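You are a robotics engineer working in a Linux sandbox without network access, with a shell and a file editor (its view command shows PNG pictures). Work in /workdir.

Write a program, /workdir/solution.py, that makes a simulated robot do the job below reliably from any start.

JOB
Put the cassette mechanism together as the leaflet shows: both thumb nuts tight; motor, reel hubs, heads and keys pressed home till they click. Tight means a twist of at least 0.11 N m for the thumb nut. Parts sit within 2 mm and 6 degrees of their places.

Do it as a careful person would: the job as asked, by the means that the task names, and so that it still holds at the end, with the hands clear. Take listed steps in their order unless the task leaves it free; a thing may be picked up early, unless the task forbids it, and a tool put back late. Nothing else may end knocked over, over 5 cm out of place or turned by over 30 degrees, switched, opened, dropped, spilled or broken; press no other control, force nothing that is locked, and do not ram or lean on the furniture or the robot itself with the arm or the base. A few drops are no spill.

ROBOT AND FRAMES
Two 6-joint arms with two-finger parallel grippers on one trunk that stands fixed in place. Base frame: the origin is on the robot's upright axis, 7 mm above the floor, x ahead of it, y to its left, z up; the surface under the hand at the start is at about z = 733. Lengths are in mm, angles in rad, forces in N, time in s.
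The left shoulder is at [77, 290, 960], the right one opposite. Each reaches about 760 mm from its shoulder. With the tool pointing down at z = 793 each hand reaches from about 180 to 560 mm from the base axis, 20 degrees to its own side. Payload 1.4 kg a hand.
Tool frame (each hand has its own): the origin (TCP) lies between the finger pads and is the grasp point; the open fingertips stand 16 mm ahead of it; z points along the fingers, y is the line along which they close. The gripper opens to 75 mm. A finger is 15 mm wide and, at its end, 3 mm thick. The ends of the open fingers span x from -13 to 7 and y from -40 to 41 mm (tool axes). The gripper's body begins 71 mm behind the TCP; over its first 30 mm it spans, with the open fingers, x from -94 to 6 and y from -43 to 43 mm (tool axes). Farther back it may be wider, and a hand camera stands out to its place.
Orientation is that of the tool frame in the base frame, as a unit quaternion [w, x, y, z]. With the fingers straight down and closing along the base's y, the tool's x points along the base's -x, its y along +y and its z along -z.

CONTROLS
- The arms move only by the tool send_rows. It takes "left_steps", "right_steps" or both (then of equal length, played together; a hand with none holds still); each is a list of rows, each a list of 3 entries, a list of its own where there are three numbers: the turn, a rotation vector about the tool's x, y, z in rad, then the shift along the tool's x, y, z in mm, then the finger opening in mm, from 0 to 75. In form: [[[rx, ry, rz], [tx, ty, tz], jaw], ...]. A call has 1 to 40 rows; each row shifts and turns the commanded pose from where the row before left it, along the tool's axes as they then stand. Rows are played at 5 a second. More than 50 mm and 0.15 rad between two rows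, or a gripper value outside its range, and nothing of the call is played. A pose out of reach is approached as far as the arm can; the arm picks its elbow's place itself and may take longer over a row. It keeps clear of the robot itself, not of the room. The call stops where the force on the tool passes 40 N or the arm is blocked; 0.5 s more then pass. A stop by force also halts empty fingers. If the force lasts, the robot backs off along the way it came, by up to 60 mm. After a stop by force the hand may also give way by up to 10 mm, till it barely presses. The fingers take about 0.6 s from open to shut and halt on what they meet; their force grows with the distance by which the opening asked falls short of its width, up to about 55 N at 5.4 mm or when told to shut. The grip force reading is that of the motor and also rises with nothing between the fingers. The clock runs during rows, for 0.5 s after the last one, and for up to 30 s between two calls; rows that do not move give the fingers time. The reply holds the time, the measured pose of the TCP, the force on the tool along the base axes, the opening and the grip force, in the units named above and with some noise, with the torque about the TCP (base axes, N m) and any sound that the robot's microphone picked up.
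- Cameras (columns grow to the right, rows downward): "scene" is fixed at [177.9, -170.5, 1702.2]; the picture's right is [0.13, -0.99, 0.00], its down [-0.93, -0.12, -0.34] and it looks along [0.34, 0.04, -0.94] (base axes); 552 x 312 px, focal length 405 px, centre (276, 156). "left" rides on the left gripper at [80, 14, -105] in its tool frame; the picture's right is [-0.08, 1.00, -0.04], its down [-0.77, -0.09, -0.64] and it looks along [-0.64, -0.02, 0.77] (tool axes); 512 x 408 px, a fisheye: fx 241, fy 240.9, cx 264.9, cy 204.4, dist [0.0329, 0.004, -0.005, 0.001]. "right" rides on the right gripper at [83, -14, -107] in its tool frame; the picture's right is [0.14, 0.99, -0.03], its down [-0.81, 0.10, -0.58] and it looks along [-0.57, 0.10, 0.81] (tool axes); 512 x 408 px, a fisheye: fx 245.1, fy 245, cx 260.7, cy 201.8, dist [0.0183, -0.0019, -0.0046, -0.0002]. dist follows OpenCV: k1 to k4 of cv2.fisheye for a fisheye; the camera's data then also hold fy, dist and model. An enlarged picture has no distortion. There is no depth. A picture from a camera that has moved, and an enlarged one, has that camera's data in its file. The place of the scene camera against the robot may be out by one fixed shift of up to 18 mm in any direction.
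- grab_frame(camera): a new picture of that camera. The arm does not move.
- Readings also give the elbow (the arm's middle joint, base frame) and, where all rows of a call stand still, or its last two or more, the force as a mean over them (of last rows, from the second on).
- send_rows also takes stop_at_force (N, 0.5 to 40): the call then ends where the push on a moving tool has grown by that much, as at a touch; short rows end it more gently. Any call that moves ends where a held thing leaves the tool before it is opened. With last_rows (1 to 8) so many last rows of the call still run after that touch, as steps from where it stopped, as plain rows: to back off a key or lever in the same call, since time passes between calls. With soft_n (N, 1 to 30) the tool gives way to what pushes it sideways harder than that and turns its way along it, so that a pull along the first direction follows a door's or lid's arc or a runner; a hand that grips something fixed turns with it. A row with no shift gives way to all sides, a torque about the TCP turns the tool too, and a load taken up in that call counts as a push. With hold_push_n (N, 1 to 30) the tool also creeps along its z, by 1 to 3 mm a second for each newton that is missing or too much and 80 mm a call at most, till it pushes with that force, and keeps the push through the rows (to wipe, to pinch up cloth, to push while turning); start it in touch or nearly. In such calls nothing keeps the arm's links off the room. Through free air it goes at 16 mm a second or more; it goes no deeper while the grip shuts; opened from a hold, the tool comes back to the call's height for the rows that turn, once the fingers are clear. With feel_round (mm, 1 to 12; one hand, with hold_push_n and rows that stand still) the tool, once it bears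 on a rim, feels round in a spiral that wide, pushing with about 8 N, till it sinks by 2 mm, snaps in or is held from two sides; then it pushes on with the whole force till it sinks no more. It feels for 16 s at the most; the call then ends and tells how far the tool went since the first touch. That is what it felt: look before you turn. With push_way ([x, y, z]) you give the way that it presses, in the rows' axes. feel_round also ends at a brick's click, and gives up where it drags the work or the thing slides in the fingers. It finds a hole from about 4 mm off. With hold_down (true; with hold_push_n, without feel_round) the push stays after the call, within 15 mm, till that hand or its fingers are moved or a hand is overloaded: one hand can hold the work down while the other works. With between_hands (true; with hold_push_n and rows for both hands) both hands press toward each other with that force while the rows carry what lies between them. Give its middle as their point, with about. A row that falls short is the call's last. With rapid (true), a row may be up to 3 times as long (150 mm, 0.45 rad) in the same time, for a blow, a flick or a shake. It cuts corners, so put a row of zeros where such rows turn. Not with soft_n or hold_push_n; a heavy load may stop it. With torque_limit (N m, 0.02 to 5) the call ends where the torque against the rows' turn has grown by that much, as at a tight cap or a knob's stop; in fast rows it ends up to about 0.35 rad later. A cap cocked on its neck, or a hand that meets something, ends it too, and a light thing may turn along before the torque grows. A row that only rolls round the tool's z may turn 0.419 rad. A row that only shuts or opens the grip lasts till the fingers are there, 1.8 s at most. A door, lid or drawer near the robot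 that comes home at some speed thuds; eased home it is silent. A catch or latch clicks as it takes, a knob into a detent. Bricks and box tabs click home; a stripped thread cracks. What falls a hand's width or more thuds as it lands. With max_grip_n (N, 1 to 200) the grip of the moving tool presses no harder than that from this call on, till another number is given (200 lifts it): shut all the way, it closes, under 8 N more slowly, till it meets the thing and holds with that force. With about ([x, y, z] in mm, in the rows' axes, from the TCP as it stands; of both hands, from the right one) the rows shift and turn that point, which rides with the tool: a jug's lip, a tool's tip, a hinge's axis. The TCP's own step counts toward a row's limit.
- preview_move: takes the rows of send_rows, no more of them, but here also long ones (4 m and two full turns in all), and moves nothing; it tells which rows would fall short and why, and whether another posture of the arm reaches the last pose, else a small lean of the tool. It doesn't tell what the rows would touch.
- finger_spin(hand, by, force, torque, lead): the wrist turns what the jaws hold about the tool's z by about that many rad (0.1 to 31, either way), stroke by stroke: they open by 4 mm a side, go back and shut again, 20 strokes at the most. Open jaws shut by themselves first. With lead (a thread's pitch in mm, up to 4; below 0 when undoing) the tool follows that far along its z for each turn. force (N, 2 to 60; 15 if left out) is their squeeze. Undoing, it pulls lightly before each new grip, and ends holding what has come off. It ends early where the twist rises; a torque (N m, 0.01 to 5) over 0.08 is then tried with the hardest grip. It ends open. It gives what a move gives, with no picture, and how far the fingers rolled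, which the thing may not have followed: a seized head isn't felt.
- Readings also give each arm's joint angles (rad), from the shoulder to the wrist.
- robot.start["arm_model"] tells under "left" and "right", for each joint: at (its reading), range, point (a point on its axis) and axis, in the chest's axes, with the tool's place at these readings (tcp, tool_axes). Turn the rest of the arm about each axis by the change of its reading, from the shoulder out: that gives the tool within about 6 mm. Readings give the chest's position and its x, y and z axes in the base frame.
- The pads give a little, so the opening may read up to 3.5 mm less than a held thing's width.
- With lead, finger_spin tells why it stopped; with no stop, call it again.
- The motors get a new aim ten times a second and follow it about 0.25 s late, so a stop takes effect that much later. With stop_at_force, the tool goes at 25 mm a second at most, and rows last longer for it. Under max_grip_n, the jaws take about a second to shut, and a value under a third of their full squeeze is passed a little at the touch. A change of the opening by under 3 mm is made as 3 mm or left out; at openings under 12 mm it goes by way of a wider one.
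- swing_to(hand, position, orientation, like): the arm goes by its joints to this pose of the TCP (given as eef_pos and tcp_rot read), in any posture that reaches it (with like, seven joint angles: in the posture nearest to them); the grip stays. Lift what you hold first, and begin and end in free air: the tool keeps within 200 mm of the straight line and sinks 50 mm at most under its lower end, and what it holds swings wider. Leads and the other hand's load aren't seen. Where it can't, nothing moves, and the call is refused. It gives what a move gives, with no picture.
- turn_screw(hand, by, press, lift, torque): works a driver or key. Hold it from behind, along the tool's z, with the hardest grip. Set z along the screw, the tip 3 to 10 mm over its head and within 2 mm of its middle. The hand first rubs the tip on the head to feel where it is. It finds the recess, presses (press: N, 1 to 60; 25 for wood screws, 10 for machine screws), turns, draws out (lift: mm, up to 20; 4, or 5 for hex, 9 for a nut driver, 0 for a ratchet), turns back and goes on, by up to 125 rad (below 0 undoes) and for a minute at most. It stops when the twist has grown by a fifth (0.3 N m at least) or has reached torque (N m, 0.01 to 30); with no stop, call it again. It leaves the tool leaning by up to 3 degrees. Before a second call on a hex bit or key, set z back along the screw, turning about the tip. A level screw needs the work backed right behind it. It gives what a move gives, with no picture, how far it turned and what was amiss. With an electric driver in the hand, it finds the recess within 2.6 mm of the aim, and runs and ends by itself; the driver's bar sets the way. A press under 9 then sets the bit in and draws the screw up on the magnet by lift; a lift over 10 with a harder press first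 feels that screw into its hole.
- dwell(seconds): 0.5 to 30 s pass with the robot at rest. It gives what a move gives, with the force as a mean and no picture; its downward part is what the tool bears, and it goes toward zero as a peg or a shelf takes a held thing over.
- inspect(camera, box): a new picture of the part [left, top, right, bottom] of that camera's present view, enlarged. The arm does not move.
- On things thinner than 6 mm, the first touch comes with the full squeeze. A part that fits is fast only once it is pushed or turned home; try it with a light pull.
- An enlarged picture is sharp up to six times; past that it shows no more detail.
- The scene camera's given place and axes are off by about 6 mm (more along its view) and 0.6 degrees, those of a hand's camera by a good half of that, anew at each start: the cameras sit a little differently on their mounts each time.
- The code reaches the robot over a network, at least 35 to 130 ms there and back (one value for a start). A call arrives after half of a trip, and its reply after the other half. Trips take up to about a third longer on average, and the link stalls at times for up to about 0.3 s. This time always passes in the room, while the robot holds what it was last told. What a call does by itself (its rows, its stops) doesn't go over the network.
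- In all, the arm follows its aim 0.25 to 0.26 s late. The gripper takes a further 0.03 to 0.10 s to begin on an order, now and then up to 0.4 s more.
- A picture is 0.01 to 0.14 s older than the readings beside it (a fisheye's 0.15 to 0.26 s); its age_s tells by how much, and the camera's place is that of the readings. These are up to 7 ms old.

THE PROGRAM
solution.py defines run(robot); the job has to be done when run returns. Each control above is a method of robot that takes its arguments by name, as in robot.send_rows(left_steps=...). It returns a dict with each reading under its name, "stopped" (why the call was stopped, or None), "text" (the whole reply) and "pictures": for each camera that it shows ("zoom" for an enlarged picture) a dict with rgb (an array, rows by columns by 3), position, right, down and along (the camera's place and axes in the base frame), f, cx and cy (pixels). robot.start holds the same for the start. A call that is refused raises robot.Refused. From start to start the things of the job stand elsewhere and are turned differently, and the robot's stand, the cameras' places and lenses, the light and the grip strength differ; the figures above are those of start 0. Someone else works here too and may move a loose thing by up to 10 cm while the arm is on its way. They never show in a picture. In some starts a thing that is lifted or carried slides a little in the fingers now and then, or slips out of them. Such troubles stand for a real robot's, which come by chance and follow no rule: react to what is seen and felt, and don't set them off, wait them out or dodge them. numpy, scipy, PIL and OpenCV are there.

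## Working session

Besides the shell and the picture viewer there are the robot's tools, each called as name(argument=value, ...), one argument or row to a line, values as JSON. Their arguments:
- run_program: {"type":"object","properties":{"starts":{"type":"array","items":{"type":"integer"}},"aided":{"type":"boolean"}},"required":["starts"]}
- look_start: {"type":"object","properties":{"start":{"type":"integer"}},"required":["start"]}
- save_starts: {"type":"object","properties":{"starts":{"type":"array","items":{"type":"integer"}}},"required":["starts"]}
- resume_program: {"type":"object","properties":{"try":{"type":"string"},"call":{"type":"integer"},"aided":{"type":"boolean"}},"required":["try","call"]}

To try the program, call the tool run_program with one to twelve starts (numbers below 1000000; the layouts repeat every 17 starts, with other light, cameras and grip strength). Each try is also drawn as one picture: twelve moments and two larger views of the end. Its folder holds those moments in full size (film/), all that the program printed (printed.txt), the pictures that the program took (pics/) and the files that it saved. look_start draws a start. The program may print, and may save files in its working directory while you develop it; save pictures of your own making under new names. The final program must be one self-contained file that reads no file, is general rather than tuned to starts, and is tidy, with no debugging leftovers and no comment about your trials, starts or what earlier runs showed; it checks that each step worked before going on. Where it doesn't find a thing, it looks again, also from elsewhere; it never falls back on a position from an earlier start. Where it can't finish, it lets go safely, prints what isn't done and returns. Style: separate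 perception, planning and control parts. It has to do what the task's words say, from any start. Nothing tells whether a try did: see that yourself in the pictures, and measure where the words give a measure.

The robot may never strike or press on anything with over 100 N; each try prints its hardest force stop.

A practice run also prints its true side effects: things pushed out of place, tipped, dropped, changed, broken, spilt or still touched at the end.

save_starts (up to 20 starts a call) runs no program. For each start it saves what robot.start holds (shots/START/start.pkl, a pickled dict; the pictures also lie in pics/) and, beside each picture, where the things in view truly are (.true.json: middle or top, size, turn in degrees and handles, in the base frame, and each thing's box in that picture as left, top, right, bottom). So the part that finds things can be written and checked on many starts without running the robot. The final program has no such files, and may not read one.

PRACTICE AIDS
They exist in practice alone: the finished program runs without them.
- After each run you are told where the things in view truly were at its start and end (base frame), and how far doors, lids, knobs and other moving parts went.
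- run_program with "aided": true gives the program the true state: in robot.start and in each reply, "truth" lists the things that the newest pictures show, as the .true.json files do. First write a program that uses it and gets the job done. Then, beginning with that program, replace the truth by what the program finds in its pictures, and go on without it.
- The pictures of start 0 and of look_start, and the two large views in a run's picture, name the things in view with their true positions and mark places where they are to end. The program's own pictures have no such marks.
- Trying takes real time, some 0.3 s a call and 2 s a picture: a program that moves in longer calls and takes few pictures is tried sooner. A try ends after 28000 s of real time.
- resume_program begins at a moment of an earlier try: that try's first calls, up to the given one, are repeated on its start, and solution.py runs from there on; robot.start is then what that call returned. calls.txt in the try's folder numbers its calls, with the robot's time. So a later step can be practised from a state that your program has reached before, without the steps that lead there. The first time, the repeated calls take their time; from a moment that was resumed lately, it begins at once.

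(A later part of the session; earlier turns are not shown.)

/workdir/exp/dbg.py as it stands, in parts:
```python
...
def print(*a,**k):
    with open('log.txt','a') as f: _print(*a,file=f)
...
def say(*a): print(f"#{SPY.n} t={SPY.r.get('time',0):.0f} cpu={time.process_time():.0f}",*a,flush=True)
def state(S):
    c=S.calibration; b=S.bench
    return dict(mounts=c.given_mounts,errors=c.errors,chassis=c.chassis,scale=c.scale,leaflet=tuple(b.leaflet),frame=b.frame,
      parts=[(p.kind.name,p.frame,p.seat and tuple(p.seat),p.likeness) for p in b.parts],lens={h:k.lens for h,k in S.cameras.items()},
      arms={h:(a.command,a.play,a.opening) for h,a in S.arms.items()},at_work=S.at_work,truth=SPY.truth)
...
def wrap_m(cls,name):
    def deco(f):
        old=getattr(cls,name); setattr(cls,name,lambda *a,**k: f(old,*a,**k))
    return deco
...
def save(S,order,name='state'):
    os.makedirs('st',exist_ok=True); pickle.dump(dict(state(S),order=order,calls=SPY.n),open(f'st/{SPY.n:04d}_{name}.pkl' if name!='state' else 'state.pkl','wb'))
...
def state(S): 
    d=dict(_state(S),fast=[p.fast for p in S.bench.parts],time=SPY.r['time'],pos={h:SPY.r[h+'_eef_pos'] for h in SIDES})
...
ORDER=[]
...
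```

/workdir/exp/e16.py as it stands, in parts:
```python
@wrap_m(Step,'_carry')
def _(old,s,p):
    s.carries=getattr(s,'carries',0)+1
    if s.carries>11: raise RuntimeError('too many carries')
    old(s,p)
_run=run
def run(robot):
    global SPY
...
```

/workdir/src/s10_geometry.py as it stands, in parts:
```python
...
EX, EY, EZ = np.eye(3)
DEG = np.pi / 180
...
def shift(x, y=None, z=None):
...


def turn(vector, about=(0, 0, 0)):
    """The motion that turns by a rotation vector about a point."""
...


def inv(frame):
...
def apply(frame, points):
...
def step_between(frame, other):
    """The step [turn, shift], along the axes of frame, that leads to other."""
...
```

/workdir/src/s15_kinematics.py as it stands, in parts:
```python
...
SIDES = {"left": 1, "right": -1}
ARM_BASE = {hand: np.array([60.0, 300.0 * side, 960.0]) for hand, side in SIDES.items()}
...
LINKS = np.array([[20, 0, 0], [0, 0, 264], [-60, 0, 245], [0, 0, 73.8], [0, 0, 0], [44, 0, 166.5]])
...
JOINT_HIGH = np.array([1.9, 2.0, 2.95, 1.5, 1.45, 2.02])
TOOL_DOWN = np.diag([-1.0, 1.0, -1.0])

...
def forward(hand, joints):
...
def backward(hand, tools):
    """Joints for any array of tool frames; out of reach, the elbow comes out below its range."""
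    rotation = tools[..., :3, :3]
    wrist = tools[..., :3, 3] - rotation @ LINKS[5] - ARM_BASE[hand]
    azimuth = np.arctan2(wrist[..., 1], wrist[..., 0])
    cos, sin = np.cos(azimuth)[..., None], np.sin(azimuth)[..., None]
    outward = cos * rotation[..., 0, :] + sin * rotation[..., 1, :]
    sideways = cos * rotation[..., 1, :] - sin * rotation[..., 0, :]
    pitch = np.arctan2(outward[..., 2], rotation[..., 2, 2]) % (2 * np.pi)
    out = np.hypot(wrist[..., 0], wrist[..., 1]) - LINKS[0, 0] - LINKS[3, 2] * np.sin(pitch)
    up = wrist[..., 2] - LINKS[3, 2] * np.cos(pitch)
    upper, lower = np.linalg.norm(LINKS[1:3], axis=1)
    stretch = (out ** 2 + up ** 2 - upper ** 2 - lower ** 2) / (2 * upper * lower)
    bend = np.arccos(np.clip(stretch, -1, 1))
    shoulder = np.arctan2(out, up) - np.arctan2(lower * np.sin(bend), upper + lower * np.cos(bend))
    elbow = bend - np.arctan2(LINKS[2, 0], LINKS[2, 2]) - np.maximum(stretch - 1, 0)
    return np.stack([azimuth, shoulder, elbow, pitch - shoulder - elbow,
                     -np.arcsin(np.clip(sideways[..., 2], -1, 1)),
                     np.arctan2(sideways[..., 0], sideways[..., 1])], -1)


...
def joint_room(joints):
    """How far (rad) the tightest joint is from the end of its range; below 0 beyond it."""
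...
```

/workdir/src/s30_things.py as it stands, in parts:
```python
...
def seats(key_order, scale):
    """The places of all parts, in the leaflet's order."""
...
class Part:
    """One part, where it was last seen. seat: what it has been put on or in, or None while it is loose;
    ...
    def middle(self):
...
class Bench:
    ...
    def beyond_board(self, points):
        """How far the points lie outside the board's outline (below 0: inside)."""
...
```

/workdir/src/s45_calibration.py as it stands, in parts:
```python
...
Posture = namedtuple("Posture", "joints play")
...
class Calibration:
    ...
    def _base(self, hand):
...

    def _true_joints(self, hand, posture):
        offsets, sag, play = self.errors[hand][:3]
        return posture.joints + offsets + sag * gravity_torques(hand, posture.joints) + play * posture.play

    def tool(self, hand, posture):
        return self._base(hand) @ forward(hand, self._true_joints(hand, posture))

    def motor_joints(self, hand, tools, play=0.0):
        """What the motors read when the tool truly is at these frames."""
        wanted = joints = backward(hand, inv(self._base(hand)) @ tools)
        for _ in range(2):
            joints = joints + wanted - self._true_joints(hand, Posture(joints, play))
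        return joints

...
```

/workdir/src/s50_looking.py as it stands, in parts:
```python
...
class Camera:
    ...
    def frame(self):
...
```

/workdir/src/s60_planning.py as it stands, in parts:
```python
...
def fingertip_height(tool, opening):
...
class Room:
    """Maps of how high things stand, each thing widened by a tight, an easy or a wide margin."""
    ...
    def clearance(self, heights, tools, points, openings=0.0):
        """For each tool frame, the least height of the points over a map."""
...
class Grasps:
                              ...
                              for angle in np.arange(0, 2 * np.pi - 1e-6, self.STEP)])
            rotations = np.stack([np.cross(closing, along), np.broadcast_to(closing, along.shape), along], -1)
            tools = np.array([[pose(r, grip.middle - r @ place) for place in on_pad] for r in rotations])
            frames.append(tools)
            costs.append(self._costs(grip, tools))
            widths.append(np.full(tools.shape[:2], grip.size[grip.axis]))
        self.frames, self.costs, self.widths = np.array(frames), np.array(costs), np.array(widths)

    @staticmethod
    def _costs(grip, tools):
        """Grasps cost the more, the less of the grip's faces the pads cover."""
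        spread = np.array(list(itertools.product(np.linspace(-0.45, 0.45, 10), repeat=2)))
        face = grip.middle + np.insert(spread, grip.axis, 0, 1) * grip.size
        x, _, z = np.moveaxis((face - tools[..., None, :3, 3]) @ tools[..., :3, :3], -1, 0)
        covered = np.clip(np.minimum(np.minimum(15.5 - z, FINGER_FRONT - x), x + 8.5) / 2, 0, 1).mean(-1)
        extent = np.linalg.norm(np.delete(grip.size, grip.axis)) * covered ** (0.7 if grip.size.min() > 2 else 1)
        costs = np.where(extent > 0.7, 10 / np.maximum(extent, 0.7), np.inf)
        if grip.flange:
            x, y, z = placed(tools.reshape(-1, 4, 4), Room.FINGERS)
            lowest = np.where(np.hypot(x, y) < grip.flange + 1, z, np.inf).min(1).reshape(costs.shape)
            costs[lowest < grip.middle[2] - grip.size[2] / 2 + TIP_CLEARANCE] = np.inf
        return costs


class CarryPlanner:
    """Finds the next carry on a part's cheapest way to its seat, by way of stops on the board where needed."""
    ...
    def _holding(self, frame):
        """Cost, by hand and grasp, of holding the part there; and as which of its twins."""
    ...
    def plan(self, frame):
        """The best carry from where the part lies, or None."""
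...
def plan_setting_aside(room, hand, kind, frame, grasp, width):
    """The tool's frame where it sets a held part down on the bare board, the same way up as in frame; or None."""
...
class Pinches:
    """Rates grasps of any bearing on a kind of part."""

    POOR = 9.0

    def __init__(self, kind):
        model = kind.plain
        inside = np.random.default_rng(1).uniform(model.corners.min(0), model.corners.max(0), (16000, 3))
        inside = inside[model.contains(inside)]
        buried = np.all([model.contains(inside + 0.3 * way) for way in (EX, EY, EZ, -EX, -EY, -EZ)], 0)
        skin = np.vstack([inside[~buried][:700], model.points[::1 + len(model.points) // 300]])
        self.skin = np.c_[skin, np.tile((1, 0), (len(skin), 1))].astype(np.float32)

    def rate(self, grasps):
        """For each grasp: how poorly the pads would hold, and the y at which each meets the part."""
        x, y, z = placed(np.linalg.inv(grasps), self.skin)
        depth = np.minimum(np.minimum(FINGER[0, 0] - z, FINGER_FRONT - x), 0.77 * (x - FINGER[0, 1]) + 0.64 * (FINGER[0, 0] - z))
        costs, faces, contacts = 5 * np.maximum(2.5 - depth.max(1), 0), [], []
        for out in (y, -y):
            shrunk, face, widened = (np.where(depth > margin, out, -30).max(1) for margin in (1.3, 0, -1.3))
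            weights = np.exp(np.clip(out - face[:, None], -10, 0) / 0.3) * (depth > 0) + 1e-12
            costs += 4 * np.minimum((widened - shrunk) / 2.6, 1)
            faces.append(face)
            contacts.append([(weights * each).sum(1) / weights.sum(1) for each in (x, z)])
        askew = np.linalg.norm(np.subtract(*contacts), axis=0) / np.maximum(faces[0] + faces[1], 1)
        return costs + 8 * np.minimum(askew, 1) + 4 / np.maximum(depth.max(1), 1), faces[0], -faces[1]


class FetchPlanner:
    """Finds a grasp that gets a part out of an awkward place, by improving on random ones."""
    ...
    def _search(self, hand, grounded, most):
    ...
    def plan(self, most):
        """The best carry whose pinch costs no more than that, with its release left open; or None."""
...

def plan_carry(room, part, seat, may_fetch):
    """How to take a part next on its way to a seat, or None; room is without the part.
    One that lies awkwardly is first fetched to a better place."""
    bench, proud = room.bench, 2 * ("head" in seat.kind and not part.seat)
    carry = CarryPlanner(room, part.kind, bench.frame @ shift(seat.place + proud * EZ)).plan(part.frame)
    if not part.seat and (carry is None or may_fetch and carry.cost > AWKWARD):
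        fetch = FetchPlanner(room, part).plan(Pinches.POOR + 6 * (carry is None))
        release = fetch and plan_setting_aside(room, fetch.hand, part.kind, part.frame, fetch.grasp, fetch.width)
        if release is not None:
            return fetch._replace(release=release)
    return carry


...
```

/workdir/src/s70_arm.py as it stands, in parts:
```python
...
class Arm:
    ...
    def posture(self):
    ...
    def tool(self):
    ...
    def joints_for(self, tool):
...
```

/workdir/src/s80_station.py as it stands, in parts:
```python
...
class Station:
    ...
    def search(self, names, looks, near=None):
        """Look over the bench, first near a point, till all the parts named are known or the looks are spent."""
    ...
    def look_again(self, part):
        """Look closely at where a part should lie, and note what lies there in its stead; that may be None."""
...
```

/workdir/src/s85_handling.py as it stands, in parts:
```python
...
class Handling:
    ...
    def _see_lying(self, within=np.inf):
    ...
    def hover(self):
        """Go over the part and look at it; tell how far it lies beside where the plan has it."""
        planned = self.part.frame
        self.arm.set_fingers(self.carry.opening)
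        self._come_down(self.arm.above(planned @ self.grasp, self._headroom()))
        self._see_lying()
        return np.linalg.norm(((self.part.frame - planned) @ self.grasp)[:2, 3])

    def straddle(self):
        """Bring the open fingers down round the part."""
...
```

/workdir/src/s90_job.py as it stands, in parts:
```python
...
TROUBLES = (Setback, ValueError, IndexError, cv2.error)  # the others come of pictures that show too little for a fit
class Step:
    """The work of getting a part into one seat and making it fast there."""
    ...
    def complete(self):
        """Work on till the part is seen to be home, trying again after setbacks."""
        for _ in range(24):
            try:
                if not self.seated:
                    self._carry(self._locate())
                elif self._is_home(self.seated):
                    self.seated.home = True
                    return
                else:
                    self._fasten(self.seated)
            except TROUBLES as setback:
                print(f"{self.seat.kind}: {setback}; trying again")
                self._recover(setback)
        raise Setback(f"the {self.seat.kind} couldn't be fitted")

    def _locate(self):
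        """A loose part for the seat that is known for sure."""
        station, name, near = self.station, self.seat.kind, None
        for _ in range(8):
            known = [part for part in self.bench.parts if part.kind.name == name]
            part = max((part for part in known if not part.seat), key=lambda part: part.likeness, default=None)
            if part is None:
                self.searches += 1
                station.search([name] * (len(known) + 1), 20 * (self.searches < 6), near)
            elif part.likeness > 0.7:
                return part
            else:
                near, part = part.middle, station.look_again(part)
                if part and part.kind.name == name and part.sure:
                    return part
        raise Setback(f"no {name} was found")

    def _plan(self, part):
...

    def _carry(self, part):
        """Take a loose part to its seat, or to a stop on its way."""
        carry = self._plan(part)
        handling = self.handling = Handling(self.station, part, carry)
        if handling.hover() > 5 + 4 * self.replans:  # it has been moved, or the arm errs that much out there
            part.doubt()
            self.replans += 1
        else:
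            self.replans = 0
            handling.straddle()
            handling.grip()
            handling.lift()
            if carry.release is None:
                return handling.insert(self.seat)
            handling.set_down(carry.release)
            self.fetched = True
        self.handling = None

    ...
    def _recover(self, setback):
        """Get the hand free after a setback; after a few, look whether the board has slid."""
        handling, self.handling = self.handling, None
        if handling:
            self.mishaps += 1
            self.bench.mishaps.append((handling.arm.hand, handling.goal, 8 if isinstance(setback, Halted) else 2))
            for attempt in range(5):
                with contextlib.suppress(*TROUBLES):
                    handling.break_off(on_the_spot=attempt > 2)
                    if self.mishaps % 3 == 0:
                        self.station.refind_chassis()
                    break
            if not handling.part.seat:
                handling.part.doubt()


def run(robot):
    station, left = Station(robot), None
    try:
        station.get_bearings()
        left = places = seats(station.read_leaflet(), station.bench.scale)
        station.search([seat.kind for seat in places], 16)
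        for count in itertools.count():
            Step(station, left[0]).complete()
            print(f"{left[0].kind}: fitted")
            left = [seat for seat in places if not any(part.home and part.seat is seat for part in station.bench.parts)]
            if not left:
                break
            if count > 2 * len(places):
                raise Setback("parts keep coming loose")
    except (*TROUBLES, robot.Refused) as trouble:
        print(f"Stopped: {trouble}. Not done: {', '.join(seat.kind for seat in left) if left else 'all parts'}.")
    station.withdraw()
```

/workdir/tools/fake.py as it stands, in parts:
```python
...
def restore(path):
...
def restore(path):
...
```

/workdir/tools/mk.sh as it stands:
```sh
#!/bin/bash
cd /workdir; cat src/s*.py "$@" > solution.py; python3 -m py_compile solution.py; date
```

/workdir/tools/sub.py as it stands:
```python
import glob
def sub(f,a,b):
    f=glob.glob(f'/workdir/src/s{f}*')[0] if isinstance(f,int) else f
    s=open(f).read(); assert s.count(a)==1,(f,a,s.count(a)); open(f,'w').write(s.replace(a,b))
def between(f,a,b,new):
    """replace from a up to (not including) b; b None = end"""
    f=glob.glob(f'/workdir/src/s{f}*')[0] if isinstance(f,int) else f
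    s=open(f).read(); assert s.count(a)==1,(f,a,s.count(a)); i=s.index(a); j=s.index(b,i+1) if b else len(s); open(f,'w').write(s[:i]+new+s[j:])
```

```bash
cd /workdir && cp -r src /tmp/src_before_fade && cat > /tmp/ed.py <<'E'
exec(open('/workdir/tools/sub.py').read())
sub(15,"TOOL_DOWN = ","STRAIGHT_ELBOW = -np.arctan2(LINKS[2, 0], LINKS[2, 2])\nTOOL_DOWN = ")
sub(15,"elbow = bend - np.arctan2(LINKS[2, 0], LINKS[2, 2]) - np.maximum","elbow = STRAIGHT_ELBOW + bend - np.maximum")
sub(45,'''    def _true_joints(self''','''    @staticmethod
    def _share(hand, base, joints):
        """How much of the base's step shows at the tool: less and less toward full stretch, if it leads along the arm."""
        x, y, z = apply(base, ARM_BASE[hand]) - ARM_BASE[hand]
        half_bend = (joints[..., 2] - STRAIGHT_ELBOW) / 2
        azimuth, pitch = joints[..., 0], joints[..., 1] + half_bend
        along = np.abs(np.sin(pitch) * (x * np.cos(azimuth) + y * np.sin(azimuth)) + np.cos(pitch) * z)
        most = np.maximum(40 * np.sin(half_bend), 4.5)
        return (most / np.maximum(along, most))[..., None, None]

    def _true_joints(self''')
sub(45,'''        return self._base(hand) @ forward(hand, self._true_joints(hand, posture))
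''','''        base, tools = self._base(hand), forward(hand, self._true_joints(hand, posture))
        return tools + self._share(hand, base, posture.joints) * (base @ tools - tools)
''')
sub(45,'''        wanted = joints = backward(hand, inv(self._base(hand)) @ tools)
        for _ in range(2):
            joints = joints''','''        base = self._base(hand)
        back = inv(base) @ tools - tools
        joints = backward(hand, tools + back)
        for _ in range(4):
            wanted = backward(hand, tools + self._share(hand, base, joints) * back)
            joints = joints''')
E
python3 /tmp/ed.py; grep -n "motor_joints(" src/*.py; cat > /tmp/f.py <<'E'
exec(open('/workdir/tools/fake.py').read())
import glob,sys,time
np.set_printoptions(precision=2,suppress=True,linewidth=170)
for f in sys.argv[1:]:
  c,b,d=restore(f)
  part=[p for p in b.parts if p.kind.name=='pinch roller'][0]; seat=seats(d['order'],b.scale)[13]
  room=Room(b,c,part); t=time.time()
  r=CarryPlanner(room,part.kind,b.frame@shift(seat.place)).plan(part.frame); print('carry',r and (r.hand,r.cost),round(time.time()-t,1)); t=time.time()
  F=FetchPlanner(room,part)
  for h in SIDES:
    for g in (False,True):
      r=F._search(h,g,15)
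      if r:
        T=part.frame@r.grasp; q=c.motor_joints(h,T)
        print(h,g,round(r.width,1),round(r.cost,1),Rotation.from_matrix(T[:3,:3]@TOOL_DOWN).as_euler('ZXY',True).round(),q,step_between(T,c.tool(h,Posture(q,0.)))[3:])
      else: print(h,g,None)
  print(round(time.time()-t,1))
E
python3 /tmp/f.py runs/049_start186/st/0896_plan.pkl; tools/mk.sh; python3 /tmp/f.py runs/049_start186/st/0896_plan.pkl runs/049_start186/st/0949_plan.pkl
```

```text
src/s45_calibration.py:78:    def motor_joints(self, hand, tools, play=0.0):
src/s60_planning.py:119:            joints = self.calibration.motor_joints(hand, shift(0, 0, rise) @ tools[left])
src/s60_planning.py:406:        joints = np.array([room.calibration.motor_joints(hand, shift(0, 0, rise) @ tools) for rise in (0, 35)])
src/s70_arm.py:57:        return self.calibration.motor_joints(self.hand, tool)
carry None 0.2
left False None
left True 13.8 4.7 [-42.  -5. -49.] [-0.31  1.46  0.49  0.32  0.35  0.19] [ 0.24 -0.39 -0.05]
right False None
right True None
12.8
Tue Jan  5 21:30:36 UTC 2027
carry None 0.3
left False None
left True 13.8 4.7 [-42.  -5. -49.] [-0.31  1.46  0.49  0.32  0.35  0.19] [ 0.24 -0.39 -0.05]
right False None
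right True None
12.3
carry None 0.2
left False None
left True None
right False None
right True None
12.7
```

```bash
cd /workdir && cat > /tmp/f.py <<'E'
exec(open('/workdir/tools/fake.py').read())
import glob,sys,time
np.set_printoptions(precision=2,suppress=True,linewidth=170)
for f in sys.argv[1:]:
  c,b,d=restore(f)
  part=[p for p in b.parts if p.kind.name=='pinch roller'][0]; seat=seats(d['order'],b.scale)[13]
  room=Room(b,c,part); t=time.time()
  print(f,part.middle,'beyond',b.beyond_board(part.middle),part.kind.plain.corners.min(0),part.kind.plain.corners.max(0),b.board_top,b.table_top)
  r=CarryPlanner(room,part.kind,b.frame@shift(seat.place)).plan(part.frame); print('carry',r and (r.hand,r.cost),round(time.time()-t,1)); t=time.time()
  F=FetchPlanner(room,part)
  for h in SIDES:
    for g in (False,True,True):
      r=F._search(h,g,25)
      if r:
        T=part.frame@r.grasp; q=c.motor_joints(h,T)
        print(h,g,round(r.width,1),round(r.cost,1),Rotation.from_matrix(T[:3,:3]@TOOL_DOWN).as_euler('ZXY',True).round(),q,'fing',room.clearance(F.heights,T[None],room.FINGERS,r.width+8.5),'body',room.clearance(room.wide,T[None],room.bodies[h]),room.clearance(room.easy,T[None],room.bodies[h]),'tip',fingertip_height(T,20))
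      else: print(h,g,None)
E
python3 /tmp/f.py runs/049_start186/st/*survey.pkl runs/049_start186/st/0896_plan.pkl runs/049_start186/st/0949_plan.pkl runs/041_start135/st/*survey.pkl runs/039_start118/st/*survey.pkl
```

```text
runs/049_start186/st/0089_survey.pkl [693.11  44.33 733.84] beyond 12.553477563769036 [-6.88 -6.88 -0.02] [ 6.88  6.88 10.83] 737.1935103671574 728.3477504663658
carry None 0.2
left False 14.4 2.9 [  2. -11. -44.] [-0.41  1.42  0.55  0.34 -0.19 -0.49] fing [1.56] body [4.77] [7.72] tip 731.494873046875
left True 14.0 4.3 [ -7.  -9. -44.] [-0.39  1.43  0.55  0.33 -0.09 -0.34] fing [0.65] body [8.39] [8.39] tip 733.3590698242188
left True 14.4 5.4 [  6. -16. -41.] [-0.4   1.39  0.61  0.32 -0.15 -0.6 ] fing [0.07] body [11.79] [11.79] tip 730.3901977539062
right False None
right True None
right True None
runs/049_start186/st/0896_plan.pkl [694.48  43.56 733.8 ] beyond 14.552537894812474 [-6.88 -6.88 -0.02] [ 6.88  6.88 10.83] 737.1935103671574 728.3477504663658
carry None 0.2
left False None
left True 13.8 5.2 [-40.  -4. -49.] [-0.32  1.44  0.54  0.29  0.3   0.16] fing [0.01] body [7.2] [7.2] tip 735.33984375
left True 13.9 5.1 [-30.  -5. -47.] [-0.35  1.45  0.51  0.32  0.16  0.02] fing [0.23] body [4.92] [5.81] tip 735.135498046875
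right False None
right True None
right True None
runs/049_start186/st/0949_plan.pkl [697.48  34.94 733.79] beyond 10.755043773326804 [-6.88 -6.88 -0.02] [ 6.88  6.88 10.83] 737.1935103671574 728.3477504663658
carry None 0.2
left False 5.8 10.8 [ 40. -39. -17.] [-0.32  1.4   0.65  0.31  0.06 -1.18] fing [1.26] body [30.58] [30.58] tip 727.9592895507812
left True None
left True None
right False None
right True None
right True None
runs/041_start135/st/0119_survey.pkl [691.69  42.55 735.91] beyond 11.695769651541013 [-6.85 -6.85 -0.02] [ 6.85  6.85 10.79] 739.2899077004008 730.4794074568626
carry None 0.1
left False 14.6 4.1 [ 11. -16. -42.] [-0.41  1.4   0.59  0.34 -0.24 -0.67] fing [1.6] body [7.74] [7.74] tip 732.4971923828125
left True 14.5 4.8 [ 12. -15. -42.] [-0.42  1.43  0.52  0.38 -0.27 -0.67] fing [1.92] body [7.21] [7.23] tip 732.7994384765625
left True 14.4 4.6 [  5. -14. -43.] [-0.4   1.42  0.55  0.34 -0.19 -0.56] fing [2.58] body [5.96] [10.83] tip 733.4189453125
right False None
right True None
right True None
runs/039_start118/st/0095_survey.pkl [692.56  41.65 736.82] beyond 10.674796438044439 [-6.89 -6.89 -0.02] [ 6.89  6.89 10.85] 740.2233360982177 731.3661971138939
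carry None 0.2
left False 14.3 2.9 [  7. -12. -45.] [-0.42  1.43  0.53  0.34 -0.27 -0.57] fing [2.11] body [4.5] [4.52] tip 734.1815185546875
left True 14.4 4.4 [  7. -12. -45.] [-0.43  1.42  0.56  0.33 -0.27 -0.58] fing [2.13] body [5.63] [5.65] tip 734.8597412109375
left True 14.3 4.4 [  5. -12. -45.] [-0.42  1.4   0.61  0.3  -0.23 -0.54] fing [0.38] body [5.95] [5.97] tip 735.0275268554688
right False None
right True None
right True None
```

```bash
cd /workdir && cat tools/plan_all.py; sed -n '/^class Part/,$p' src/s30*.py | head -150; grep -n "def seats" -A28 src/s30*.py
```

```text
exec(open('/workdir/tools/fake.py').read())
import re, multiprocessing as mp
def job(f):
    c,b,d=restore(f); b.parts=[p for p in b.parts if p.likeness>.43]; out=[]; t00=time.time()
    for s in seats(d['order'],b.scale):
        ps=sorted([p for p in b.parts if p.kind.name==s.kind and not p.seat],key=lambda p:-p.likeness); txt=s.kind.split()[0][:5]+s.kind.split()[-1][0]+':'
        if not ps: ps=[Part(b.kinds[s.kind],None,1)]; b.parts+=ps; txt+='?'
        else:
            p=ps[0]; t0=time.time()
            for n in range(5):
                R=Room(b,c,p); r=plan_carry(R,p,s,n==0)
                if r is None: txt+='NONE'+str(p.middle.round()); break
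                T=p.frame@r.grasp; txt+=f"{r.hand[0]}{r.cost:.0f}@{np.arccos(-T[2,2])/DEG*(1 if T[2,0]<0 else -1):.0f}{'F'*bool(abs(r.opening-r.width-8)<1e-3 and r.release is not None)} "
                if r.release is None:
                    txt+=f"s{min(R.pose_costs(r.hand,shift(0,0,h)@b.frame@shift(s.place)@p.kind.twins@r.grasp,r.width).min() for h in (0,2)):.0f}"; break
                goal=r.release@inv(r.grasp)
                if p.kind.round: goal=goal@turn(heading(-goal[2,:2])*EZ)
                down=max(p.kind.rests,key=lambda dn:-goal[2,:3]@dn); p.frame=goal
                g=turn(swing(p.frame[:3,:3]@down,-EZ),p.middle)@p.frame; p.frame=shift(0,0,b.board_top-p.kind.foot(g))@g
            if time.time()-t0>12: txt+=f'({time.time()-t0:.0f}s)'
            if n==0 and r and r.cost<4.5 and 'head' not in s.kind: txt=''
        ps[0].frame=b.frame@shift(s.place); ps[0].seat=s; out.append(txt)
    return ' | '.join(filter(None,out))+f' [{time.time()-t00:.0f}s]'
F={}
for f in sorted(glob.glob('runs/0*/state.pkl')):
    if int(f[5:8])>=15: F[int(re.search(r'start(\d+)',f).group(1))%17]=f
K=[int(a) for a in sys.argv[1:]] or sorted(F)
with mp.Pool(2) as p:
    for k,r in zip(K,p.imap(job,[F[k] for k in K])): print(k,F[k][5:16],r,flush=True)
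class Part:
    """One part, where it was last seen. seat: what it has been put on or in, or None while it is loose;
    fast: whether it has clicked or is tight; home: whether it has been checked and needs no more work."""

    def __init__(self, kind, frame, likeness):
        self.kind, self.frame, self.likeness = kind, frame, likeness
        self.seat, self.fast, self.home = None, False, False

    def doubt(self):
        self.likeness = 0.5

    def agrees_with(self, other):
        return (self.kind is other.kind and np.linalg.norm(self.middle - other.middle) < 5
                and angle_between(self.frame[:3, 2], other.frame[:3, 2]) < 15 * DEG)

    @property
    def sure(self):
        return self.likeness > 0.57

    @property
    def middle(self):
        return apply(self.frame, self.kind.model.middle)


class Bench:
    """What is known of the work: the board with the chassis, the leaflet and the parts."""

    def __init__(self, frame, scale, leaflet=None):
        self.frame, self.scale, self.leaflet = frame, scale, leaflet
        self.chassis = Model(chassis_solids(), 1.2).scaled(scale)
        self.board = Model(board_solids(), 3).scaled(scale)
        self.board_top, self.table_top = frame[2, 3] + scale * np.array([BOARD_TOP, TABLE_TOP])
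        self.kinds = catalogue(scale)
        self.parts = []
        self.mishaps = []  # wherever something went wrong: the hand, the tool's frame, and how much it counts

    def slide(self, seen, share):
        """Take the board, with all on it, to have slid a share of the way to where the chassis was seen."""
        step = step_between(self.frame, seen) * (0, 0, share, share, share, 0)
        motion = nudge(self.frame, step) @ inv(self.frame)
        for part in self.parts:
            if self.beyond_board(part.middle) < 0:
                part.frame = motion @ part.frame
        self.frame = motion @ self.frame

    def beyond_board(self, points):
        """How far the points lie outside the board's outline (below 0: inside)."""
        local = apply(inv(self.frame), points)[..., :2] - BOARD_MIDDLE * self.scale
        return (np.abs(local) - BOARD_SIZE * self.scale / 2).max(-1)

    def on_table(self, points):
        return apply(inv(self.frame), points)[..., 1] > TABLE_FRONT * self.scale

    def on_chassis(self, points):
        return (np.abs(apply(inv(self.frame), points) / self.scale - CHASSIS_MIDDLE)[..., :2] < CHASSIS_SIZE / 2).all(-1)

    def floors(self, point, radius):
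        """The heights of the broad surfaces that lie within radius of a point."""
        middle = apply(inv(self.frame), point)[:2]
        ring = np.vstack([circle(share * radius, 8, middle) for share in (0.2, 1)]) / self.scale
        tops = np.full(len(ring), float(TABLE_TOP))
        for solid in self.board.solids[:2] + self.chassis.solids[:1]:
            tops[((ring > solid.high.min(0)[:2]) & (ring < solid.high.max(0)[:2])).all(1)] = solid.high[0, 2]
        return self.frame[2, 3] + self.scale * np.unique(tops)

    def floating(self, kind, frame, eye):
        """How much nearer than it is a resting part seems to an eye, going by the floor under it."""
        middle = apply(frame, kind.model.middle)
        height = min(kind.foot(frame) - self.floors(middle, kind.model.radius), key=abs)
        slope, spread = unit(eye - middle)[2], 0.01 * np.linalg.norm(eye - middle)
        return height * slope / (slope ** 2 + (0.5 / spread) ** 2) if abs(height) < 2 + 1.5 * spread else 0.0

    def things(self, without=None, sure=False):
        """Model and frame of everything on the bench, but for one part or the chassis."""
        return [(model, self.frame) for model in (self.board, self.chassis) if model is not without] + [
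            (part.kind.plain, part.frame) for part in self.parts if part is not without and part.sure >= sure]


213:def seats(key_order, scale):
214-    """The places of all parts, in the leaflet's order."""
215-    rows = [("reel gear", at, 0, 27.3, 1.9) for at in SPINDLES]
216-    rows += [("idler gear", IDLER_PIN, 0, 13.6, 1.9), ("cam gear", CAM_PIN, 0, 13.6, 1.9),
217-             ("motor", MOTOR_RING, 0, 7, 1.2), ("flywheel", FLYWHEEL_PIN, 0, 13.6, 1.9),
218-             ("deck plate", (0, 0), 14.75, 25.9, 1.5)]
219-    rows += [("thumb nut", at, 16.75, 25.9, 1.9) for at in POSTS]
220-    rows += [("reel hub", at, 17, 27.3, 1.5) for at in SPINDLES]
221-    rows += [(name, at, 8.1, 14.1, 1.2) for name, at in zip(("erase head", "play head"), HEAD_SLOTS)]
222-    rows += [("pinch roller", ROLLER_PIN, 8.1, 20.3, 1.9)]
223-    rows += [(name, at, 3.75, 11.45, 1.4) for name, at in zip(key_order, KEY_STEMS)][::-1]
224-    return [Seat(name, np.r_[at, foot] * scale, (entry - foot) * scale, slack)
225-            for name, at, foot, entry, slack in rows]
226-
227-
228-# A finger's sections in the tool's frame: z, x of the back edge, and y of the inner and outer faces.
229-FINGER = np.array([[15.2, -7.2, -0.08, 3.0], [-11.3, -29.1, 0.72, 7.73], [-38.8, -54.7, 2.6, 19.24]])
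230-FINGER_FRONT = 6.5
231-
232-
233-def finger_model(opening):
234-    solids = []
235-    for side in (1, -1):
236-        rings = [(np.array([[FINGER_FRONT, inner], [FINGER_FRONT, outer - 0.6], [FINGER_FRONT - 0.6, outer],
237-                            [back, outer], [back, inner]]) + (0, opening / 2))[::side] * (1, side)
238-                 for _, back, inner, outer in FINGER]
239-        solids += [loft(rings[k + 1], FINGER[k + 1, 0], FINGER[k, 0], "black", rings[k], "smooth") for k in (0, 1)]
240-    model = Model(solids, 0.7)
241-    return model.keeping((np.abs(model.tangents[:, 2]) > 0.1) | (model.points[:, 2] > 14))
```

```bash
cd /workdir && cat > /tmp/ed.py <<'E'
exec(open('/workdir/tools/sub.py').read())
sub(60,'''def plan_carry(room, part, seat, may_fetch):''','''def plan_fetch(room, part, most):
    """How to bring a part to the bare board, by a pinch that costs no more than that; or None."""
    fetch = FetchPlanner(room, part).plan(most)
    release = fetch and plan_setting_aside(room, fetch.hand, part.kind, part.frame, fetch.grasp, fetch.width)
    return None if release is None else fetch._replace(release=release)


def plan_carry(room, part, seat, may_fetch):''')
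sub(60,'''        fetch = FetchPlanner(room, part).plan(Pinches.POOR + 6 * (carry is None))
        release = fetch and plan_setting_aside(room, fetch.hand, part.kind, part.frame, fetch.grasp, fetch.width)
        if release is not None:
            return fetch._replace(release=release)
    return carry
''','''        return plan_fetch(room, part, Pinches.POOR + 6 * (carry is None)) or carry
    return carry
''')
E
python3 /tmp/ed.py; cat > /tmp/g.py <<'E'
exec(open('/workdir/tools/fake.py').read())
import re, multiprocessing as mp
def taking(room,p):
    P=CarryPlanner(room,p.kind,p.frame); return float((P._holding(p.frame)[0]+P.grasps.costs).min())
def job(f):
    c,b,d=restore(f); b.parts=[p for p in b.parts if p.likeness>.57]; out=[]; t00=time.time()
    full=copy.copy(b); full.parts=[Part(b.kinds[s.kind],b.frame@shift(s.place),1) for s in seats(d['order'],b.scale)]
    R=Room(full,c)
    for p in b.parts:
        later=taking(R,p)
        if later>6.5:
            now=taking(Room(b,c,p),p); full.parts.append(p)
            fs=[plan_fetch(Room(bb,c,p),p,15) for bb in (b,full)]; full.parts.pop()
            out.append(f"{p.kind.name} {p.middle.round()} now {now:.1f} later {later:.1f} fetch {[r and (round(float(r.cost),1),r.grounded) for r in fs]}")
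    return '\n    '.join(['']+out)+f' [{time.time()-t00:.0f}s]'
F={}
for f in sorted(glob.glob('runs/0*/state.pkl')):
    if int(f[5:8])>=15: F[int(re.search(r'start(\d+)',f).group(1))%17]=f
K=sorted(F)
with mp.Pool(2) as p:
    for k,r in zip(K,p.imap(job,[F[k] for k in K])): print(k,F[k][5:17],r,flush=True)
E
python3 /tmp/g.py
```

```text
0 049_start187 
    reel hub [ 658. -116.  738.] now inf later inf fetch [(0.6, False), (0.6, False)] [30s]
1 045_start171  [5s]
2 048_start189  [4s]
3 049_start224 
    pinch roller [ 178. -141.  737.] now inf later 119.7 fetch [(2.9, True), (2.5, True)] [33s]
4 042_start157 
    play head [ 601. -190.  733.] now inf later inf fetch [(0.6, False), (0.6, False)] [31s]
5 048_start175  [5s]
6 042_start159  [5s]
7 048_start177  [4s]
8 048_start178 
    flywheel [612.  -3. 754.] now inf later inf fetch [(0.5, False), (0.5, False)] [26s]
9 049_start179  [3s]
10 048_start180  [3s]
11 045_start164  [4s]
12 049_start182  [4s]
13 049_start183  [4s]
14 045_start167  [5s]
15 042_start168 
    reel hub [ 607. -251.  751.] now 7.4 later 7.4 fetch [(0.5, False), (0.5, False)] [28s]
16 049_start186 
    pinch roller [693.  44. 734.] now inf later inf fetch [(2.9, False), (4.9, True)]
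    play key [746. -77. 744.] now inf later inf fetch [(2.7, False), (2.8, False)]
    reel hub [674.  -5. 745.] now 7.6 later 7.6 fetch [(0.6, False), (0.6, False)] [77s]
```

```bash
cd /workdir && cat > /tmp/ed.py <<'E'
exec(open('/workdir/tools/sub.py').read())
sub(60,'''def plan_carry(room, part, seat, may_fetch):''','''def will_be_hemmed_in(bench, calibration, part, places):
    """Whether the fingers will find no room round a loose part once the chassis is full."""
    full = copy.copy(bench)
    full.parts = [part] + [Part(bench.kinds[seat.kind], bench.frame @ shift(seat.place), 1) for seat in places]
    room = Room(full, calibration, part)
    if np.isfinite(CarryPlanner(room, part.kind, part.frame).to_seat).any():
        return False
    fetch = FetchPlanner(room, part).plan(Pinches.FAIR)
    return fetch is None or fetch.grounded


def plan_carry(room, part, seat, may_fetch):''')
sub(60,"    POOR = 9.0\n","    FAIR, POOR = 5.5, 9.0\n")
sub(90,'''                    self._carry(self._locate())
''','''                    part = self._locate()
                    self._carry(part, self._plan(part))
''')
sub(90,'''    def _locate(self):''','''    def fetch_early(self, part):
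        """Bring a part to the bare board ahead of its turn, as long as it can be taken well."""
        for _ in range(3):
            try:
                part = part if part.sure else self.station.look_again(part)
                carry = part and plan_fetch(self.station.room(part), part, Pinches.FAIR)
                if carry:
                    self._carry(part, carry)
                if self.fetched or not carry:
                    return
            except TROUBLES as setback:
                self._recover(setback)

    def _locate(self):''')
sub(90,'''    def _carry(self, part):
        """Take a loose part to its seat, or to a stop on its way."""
        carry = self._plan(part)
''','''    def _carry(self, part, carry):
        """Take a loose part to its seat, or to a stop on its way."""
''')
sub(90,'''                print(f"{self.seat.kind}: {setback}; trying again")
''','')
sub(90,'''        handling, self.handling = self.handling, None
        if handling:
            self.mishaps''','''        print(f"{self.seat.kind}: {setback}; trying again")
        handling, self.handling = self.handling, None
        if handling:
            self.mishaps''')
sub(90,'''        for count in itertools.count():
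''','''        for part in list(station.bench.parts):
            if part.sure and will_be_hemmed_in(station.bench, station.calibration, part, places):
                Step(station, next(seat for seat in places if seat.kind == part.kind.name)).fetch_early(part)
        for count in itertools.count():
''')
sub(85,'''        self._see_lying()
        return np.linalg.norm(((''','''        self._see_lying()
        leant = np.array([self.grasp @ turn(degrees * DEG * EY, 14 * EZ) for degrees in (0, 1, -1, 2, -2, 3, -3)])
        self.grasp = leant[np.argmax(joint_room(self.arm.joints_for(self.part.frame @ leant)) > 0)]  # to stay in reach
        return np.linalg.norm(((''')
sub('/workdir/exp/e16.py','''def _(old,s,p):
    s.carries=getattr(s,'carries',0)+1
    if s.carries>11: raise RuntimeError('too many carries')
    old(s,p)''','''def _(old,s,*p):
    s.carries=getattr(s,'carries',0)+1
    if s.carries>11: raise RuntimeError('too many carries')
    old(s,*p)
@wrap_m(Step,'fetch_early')
def _(old,s,p):
    say('===== EARLY',p.kind.name); save(s.station,ORDER,'plan'); old(s,p)
@wrap_m(Calibration,'solve')
def _(old,s):
    old(s); pickle.dump(dict(mounts=s.given_mounts,sightings=[(x.hand,tuple(x.posture),x.seen) for x in s.sightings],fingers=s.finger_fits,chassis=s.chassis,scale=s.scale,errors=s.errors),open('calib.pkl','wb'))''')
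E
python3 /tmp/ed.py; cat > exp/e22.py <<'E'
# only the early fetch, then hub and play key carried to the board
@wrap_m(Step,'complete')
def _(old,s):
    if s.seat is SEATS[1]: raise RuntimeError('enough')
    old(s)
E
tools/mk.sh exp/dbg.py exp/e16.py exp/e22.py
```

```text
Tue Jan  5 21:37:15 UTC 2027
```

run_program(
  starts=[186,118,101,203],
  aided=true,
)

```text
start 186: the program ran to its end; ended at 556 s after 201 calls; force stops 0; side effects: none; picture: runs/050_start186/film.png
truly, at the start (base frame, mm): flywheel middle [442.0, -128.0, 746.0], turned -107.0 degrees; idler gear middle [564.0, 146.0, 746.0], turned 164.0 degrees; cam gear middle [394.0, 74.0, 746.0], turned 105.0 degrees; reel gear middle [324.0, 31.0, 746.0], turned -131.0 degrees; reel gear middle [422.0, 365.0, 746.0], turned 60.0 degrees; deck plate middle [310.0, 129.0, 754.0], turned 128.0 degrees; drive motor middle [438.0, -20.0, 754.0], turned -104.0 degrees; thumb nut middle [649.0, -303.0, 745.0], turned -98.0 degrees; reel hub middle [678.0, -5.0, 747.0], turned -179.0 degrees; thumb nut middle [644.0, -372.0, 736.0], turned -19.0 degrees; reel hub middle [557.0, -261.0, 747.0], turned 135.0 degrees; play head middle [333.0, 181.0, 745.0], turned 98.0 degrees; erase head middle [638.0, -145.0, 744.0], turned 170.0 degrees; record key cap middle [726.0, -203.0, 746.0], turned 178.0 degrees; play key cap middle [747.0, -79.0, 746.0], turned 26.0 degrees; wind key cap middle [496.0, -157.0, 746.0], turned 108.0 degrees
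truly, at the end (base frame, mm): flywheel middle [442.0, -128.0, 746.0], turned -107.0 degrees; idler gear middle [564.0, 146.0, 746.0], turned 164.0 degrees; cam gear middle [394.0, 74.0, 746.0], turned 105.0 degrees; reel gear middle [324.0, 31.0, 746.0], turned -131.0 degrees; reel gear middle [539.0, 69.0, 754.0], turned -150.0 degrees; deck plate middle [310.0, 129.0, 754.0], turned 128.0 degrees; drive motor middle [438.0, -20.0, 754.0], turned -104.0 degrees; thumb nut middle [649.0, -303.0, 745.0], turned -98.0 degrees; reel hub middle [678.0, -5.0, 747.0], turned -179.0 degrees; thumb nut middle [644.0, -372.0, 736.0], turned -19.0 degrees; reel hub middle [557.0, -261.0, 747.0], turned 135.0 degrees; play head middle [333.0, 181.0, 745.0], turned 98.0 degrees; erase head middle [638.0, -145.0, 744.0], turned 170.0 degrees; record key cap middle [726.0, -203.0, 746.0], turned 178.0 degrees; play key cap middle [747.0, -79.0, 746.0], turned 26.0 degrees; wind key cap middle [496.0, -157.0, 746.0], turned 108.0 degrees
pinch roller: the pinch roller isn't where it was; trying again
pinch roller: the pinch roller isn't where it was; trying again
pinch roller: the pinch roller isn't in the fingers as it should be; trying again
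if s.seat is SEATS[1]: raise RuntimeError('enough')
RuntimeError: enough
#201 t=556 cpu=270 END

start 118: the program ran to its end; ended at 383 s after 146 calls; force stops 0; side effects: none; picture: runs/050_start118/film.png
truly, at the start (base frame, mm): flywheel middle [442.0, -128.0, 746.0], turned -107.0 degrees; idler gear middle [564.0, 146.0, 746.0], turned 164.0 degrees; cam gear middle [394.0, 74.0, 746.0], turned 105.0 degrees; reel gear middle [324.0, 31.0, 746.0], turned -131.0 degrees; reel gear middle [422.0, 365.0, 746.0], turned 60.0 degrees; deck plate middle [310.0, 129.0, 754.0], turned 128.0 degrees; drive motor middle [438.0, -20.0, 754.0], turned -104.0 degrees; thumb nut middle [649.0, -303.0, 745.0], turned -98.0 degrees; thumb nut middle [644.0, -372.0, 736.0], turned -19.0 degrees; reel hub middle [557.0, -261.0, 747.0], turned 135.0 degrees; play head middle [333.0, 181.0, 745.0], turned 98.0 degrees; erase head middle [638.0, -145.0, 744.0], turned 170.0 degrees; record key cap middle [726.0, -203.0, 746.0], turned 178.0 degrees; play key cap middle [747.0, -79.0, 746.0], turned 26.0 degrees; wind key cap middle [496.0, -157.0, 746.0], turned 108.0 degrees; stop key cap middle [532.0, -211.0, 746.0], turned 92.0 degrees
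truly, at the end (base frame, mm): flywheel middle [442.0, -128.0, 746.0], turned -107.0 degrees; idler gear middle [564.0, 146.0, 746.0], turned 164.0 degrees; cam gear middle [394.0, 74.0, 746.0], turned 105.0 degrees; reel gear middle [324.0, 31.0, 746.0], turned -131.0 degrees; reel gear middle [539.0, 69.0, 754.0], turned -29.0 degrees; deck plate middle [310.0, 130.0, 754.0], turned 128.0 degrees; drive motor middle [438.0, -20.0, 754.0], turned -104.0 degrees; thumb nut middle [649.0, -303.0, 745.0], turned -98.0 degrees; reel hub middle [678.0, -5.0, 747.0], turned -179.0 degrees; thumb nut middle [644.0, -372.0, 736.0], turned -19.0 degrees; reel hub middle [557.0, -261.0, 747.0], turned 135.0 degrees; play head middle [333.0, 181.0, 745.0], turned 98.0 degrees; erase head middle [638.0, -145.0, 744.0], turned 170.0 degrees; record key cap middle [726.0, -203.0, 746.0], turned 178.0 degrees; play key cap middle [747.0, -79.0, 746.0], turned 26.0 degrees; wind key cap middle [496.0, -157.0, 746.0], turned 108.0 degrees
pinch roller: the pinch roller isn't where it was; trying again
if s.seat is SEATS[1]: raise RuntimeError('enough')
RuntimeError: enough
#146 t=382 cpu=186 END

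start 101: the program ran to its end; ended at 432 s after 163 calls; force stops 0; side effects: none; picture: runs/050_start101/film.png
truly, at the start (base frame, mm): flywheel middle [442.0, -128.0, 746.0], turned -107.0 degrees; idler gear middle [564.0, 146.0, 746.0], turned 164.0 degrees; cam gear middle [394.0, 74.0, 746.0], turned 105.0 degrees; reel gear middle [324.0, 31.0, 746.0], turned -131.0 degrees; reel gear middle [422.0, 365.0, 746.0], turned 60.0 degrees; deck plate middle [310.0, 129.0, 754.0], turned 128.0 degrees; drive motor middle [438.0, -20.0, 754.0], turned -104.0 degrees; thumb nut middle [649.0, -303.0, 745.0], turned -98.0 degrees; reel hub middle [678.0, -5.0, 747.0], turned -179.0 degrees; thumb nut middle [644.0, -372.0, 736.0], turned -19.0 degrees; reel hub middle [557.0, -261.0, 747.0], turned 135.0 degrees; play head middle [333.0, 181.0, 745.0], turned 98.0 degrees; erase head middle [638.0, -145.0, 744.0], turned 170.0 degrees; record key cap middle [726.0, -203.0, 746.0], turned 178.0 degrees; play key cap middle [747.0, -79.0, 746.0], turned 26.0 degrees; wind key cap middle [496.0, -157.0, 746.0], turned 108.0 degrees
truly, at the end (base frame, mm): flywheel middle [442.0, -128.0, 746.0], turned -107.0 degrees; idler gear middle [564.0, 145.0, 746.0], turned 164.0 degrees; cam gear middle [394.0, 74.0, 746.0], turned 105.0 degrees; reel gear middle [324.0, 31.0, 746.0], turned -131.0 degrees; reel gear middle [539.0, 69.0, 754.0], turned -134.0 degrees; deck plate middle [310.0, 129.0, 754.0], turned 128.0 degrees; drive motor middle [438.0, -20.0, 754.0], turned -104.0 degrees; thumb nut middle [649.0, -303.0, 745.0], turned -98.0 degrees; reel hub middle [678.0, -5.0, 747.0], turned -179.0 degrees; thumb nut middle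 [644.0, -372.0, 736.0], turned -19.0 degrees; reel hub middle [557.0, -261.0, 747.0], turned 135.0 degrees; play head middle [333.0, 181.0, 745.0], turned 98.0 degrees; erase head middle [638.0, -146.0, 744.0], turned 170.0 degrees; record key cap middle [726.0, -203.0, 746.0], turned 178.0 degrees; play key cap middle [747.0, -79.0, 746.0], turned 26.0 degrees; wind key cap middle [496.0, -157.0, 746.0], turned 108.0 degrees
pinch roller: the pinch roller isn't where it was; trying again
pinch roller: the pinch roller isn't where it was; trying again
if s.seat is SEATS[1]: raise RuntimeError('enough')
RuntimeError: enough
#163 t=431 cpu=185 END

start 203: the program ran to its end; ended at 332 s after 142 calls; force stops 0; side effects: none; picture: runs/050_start203/film.png
truly, at the start (base frame, mm): flywheel middle [442.0, -128.0, 746.0], turned -107.0 degrees; idler gear middle [564.0, 146.0, 746.0], turned 164.0 degrees; cam gear middle [394.0, 74.0, 746.0], turned 105.0 degrees; reel gear middle [324.0, 31.0, 746.0], turned -131.0 degrees; reel gear middle [422.0, 365.0, 746.0], turned 60.0 degrees; deck plate middle [310.0, 129.0, 754.0], turned 128.0 degrees; drive motor middle [438.0, -20.0, 754.0], turned -104.0 degrees; thumb nut middle [649.0, -303.0, 745.0], turned -98.0 degrees; thumb nut middle [644.0, -372.0, 736.0], turned -19.0 degrees; reel hub middle [557.0, -261.0, 747.0], turned 135.0 degrees; play head middle [333.0, 181.0, 745.0], turned 98.0 degrees; erase head middle [638.0, -145.0, 744.0], turned 170.0 degrees; record key cap middle [726.0, -203.0, 746.0], turned 178.0 degrees; play key cap middle [747.0, -79.0, 746.0], turned 26.0 degrees; wind key cap middle [496.0, -157.0, 746.0], turned 108.0 degrees; stop key cap middle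 [532.0, -211.0, 746.0], turned 92.0 degrees
truly, at the end (base frame, mm): flywheel middle [442.0, -128.0, 746.0], turned -107.0 degrees; idler gear middle [564.0, 145.0, 746.0], turned 164.0 degrees; cam gear middle [394.0, 74.0, 746.0], turned 105.0 degrees; reel gear middle [539.0, 69.0, 754.0], turned -69.0 degrees; reel gear middle [422.0, 365.0, 746.0], turned 60.0 degrees; deck plate middle [310.0, 129.0, 754.0], turned 128.0 degrees; drive motor middle [438.0, -20.0, 754.0], turned -104.0 degrees; thumb nut middle [649.0, -303.0, 745.0], turned -98.0 degrees; reel hub middle [678.0, -5.0, 747.0], turned -179.0 degrees; thumb nut middle [644.0, -372.0, 736.0], turned -19.0 degrees; reel hub middle [557.0, -261.0, 747.0], turned 135.0 degrees; play head middle [333.0, 181.0, 745.0], turned 98.0 degrees; erase head middle [638.0, -146.0, 744.0], turned 170.0 degrees; record key cap middle [726.0, -203.0, 746.0], turned 178.0 degrees; play key cap middle [747.0, -79.0, 746.0], turned 26.0 degrees; wind key cap middle [496.0, -157.0, 746.0], turned 108.0 degrees
if s.seat is SEATS[1]: raise RuntimeError('enough')
RuntimeError: enough
#142 t=331 cpu=170 END
```

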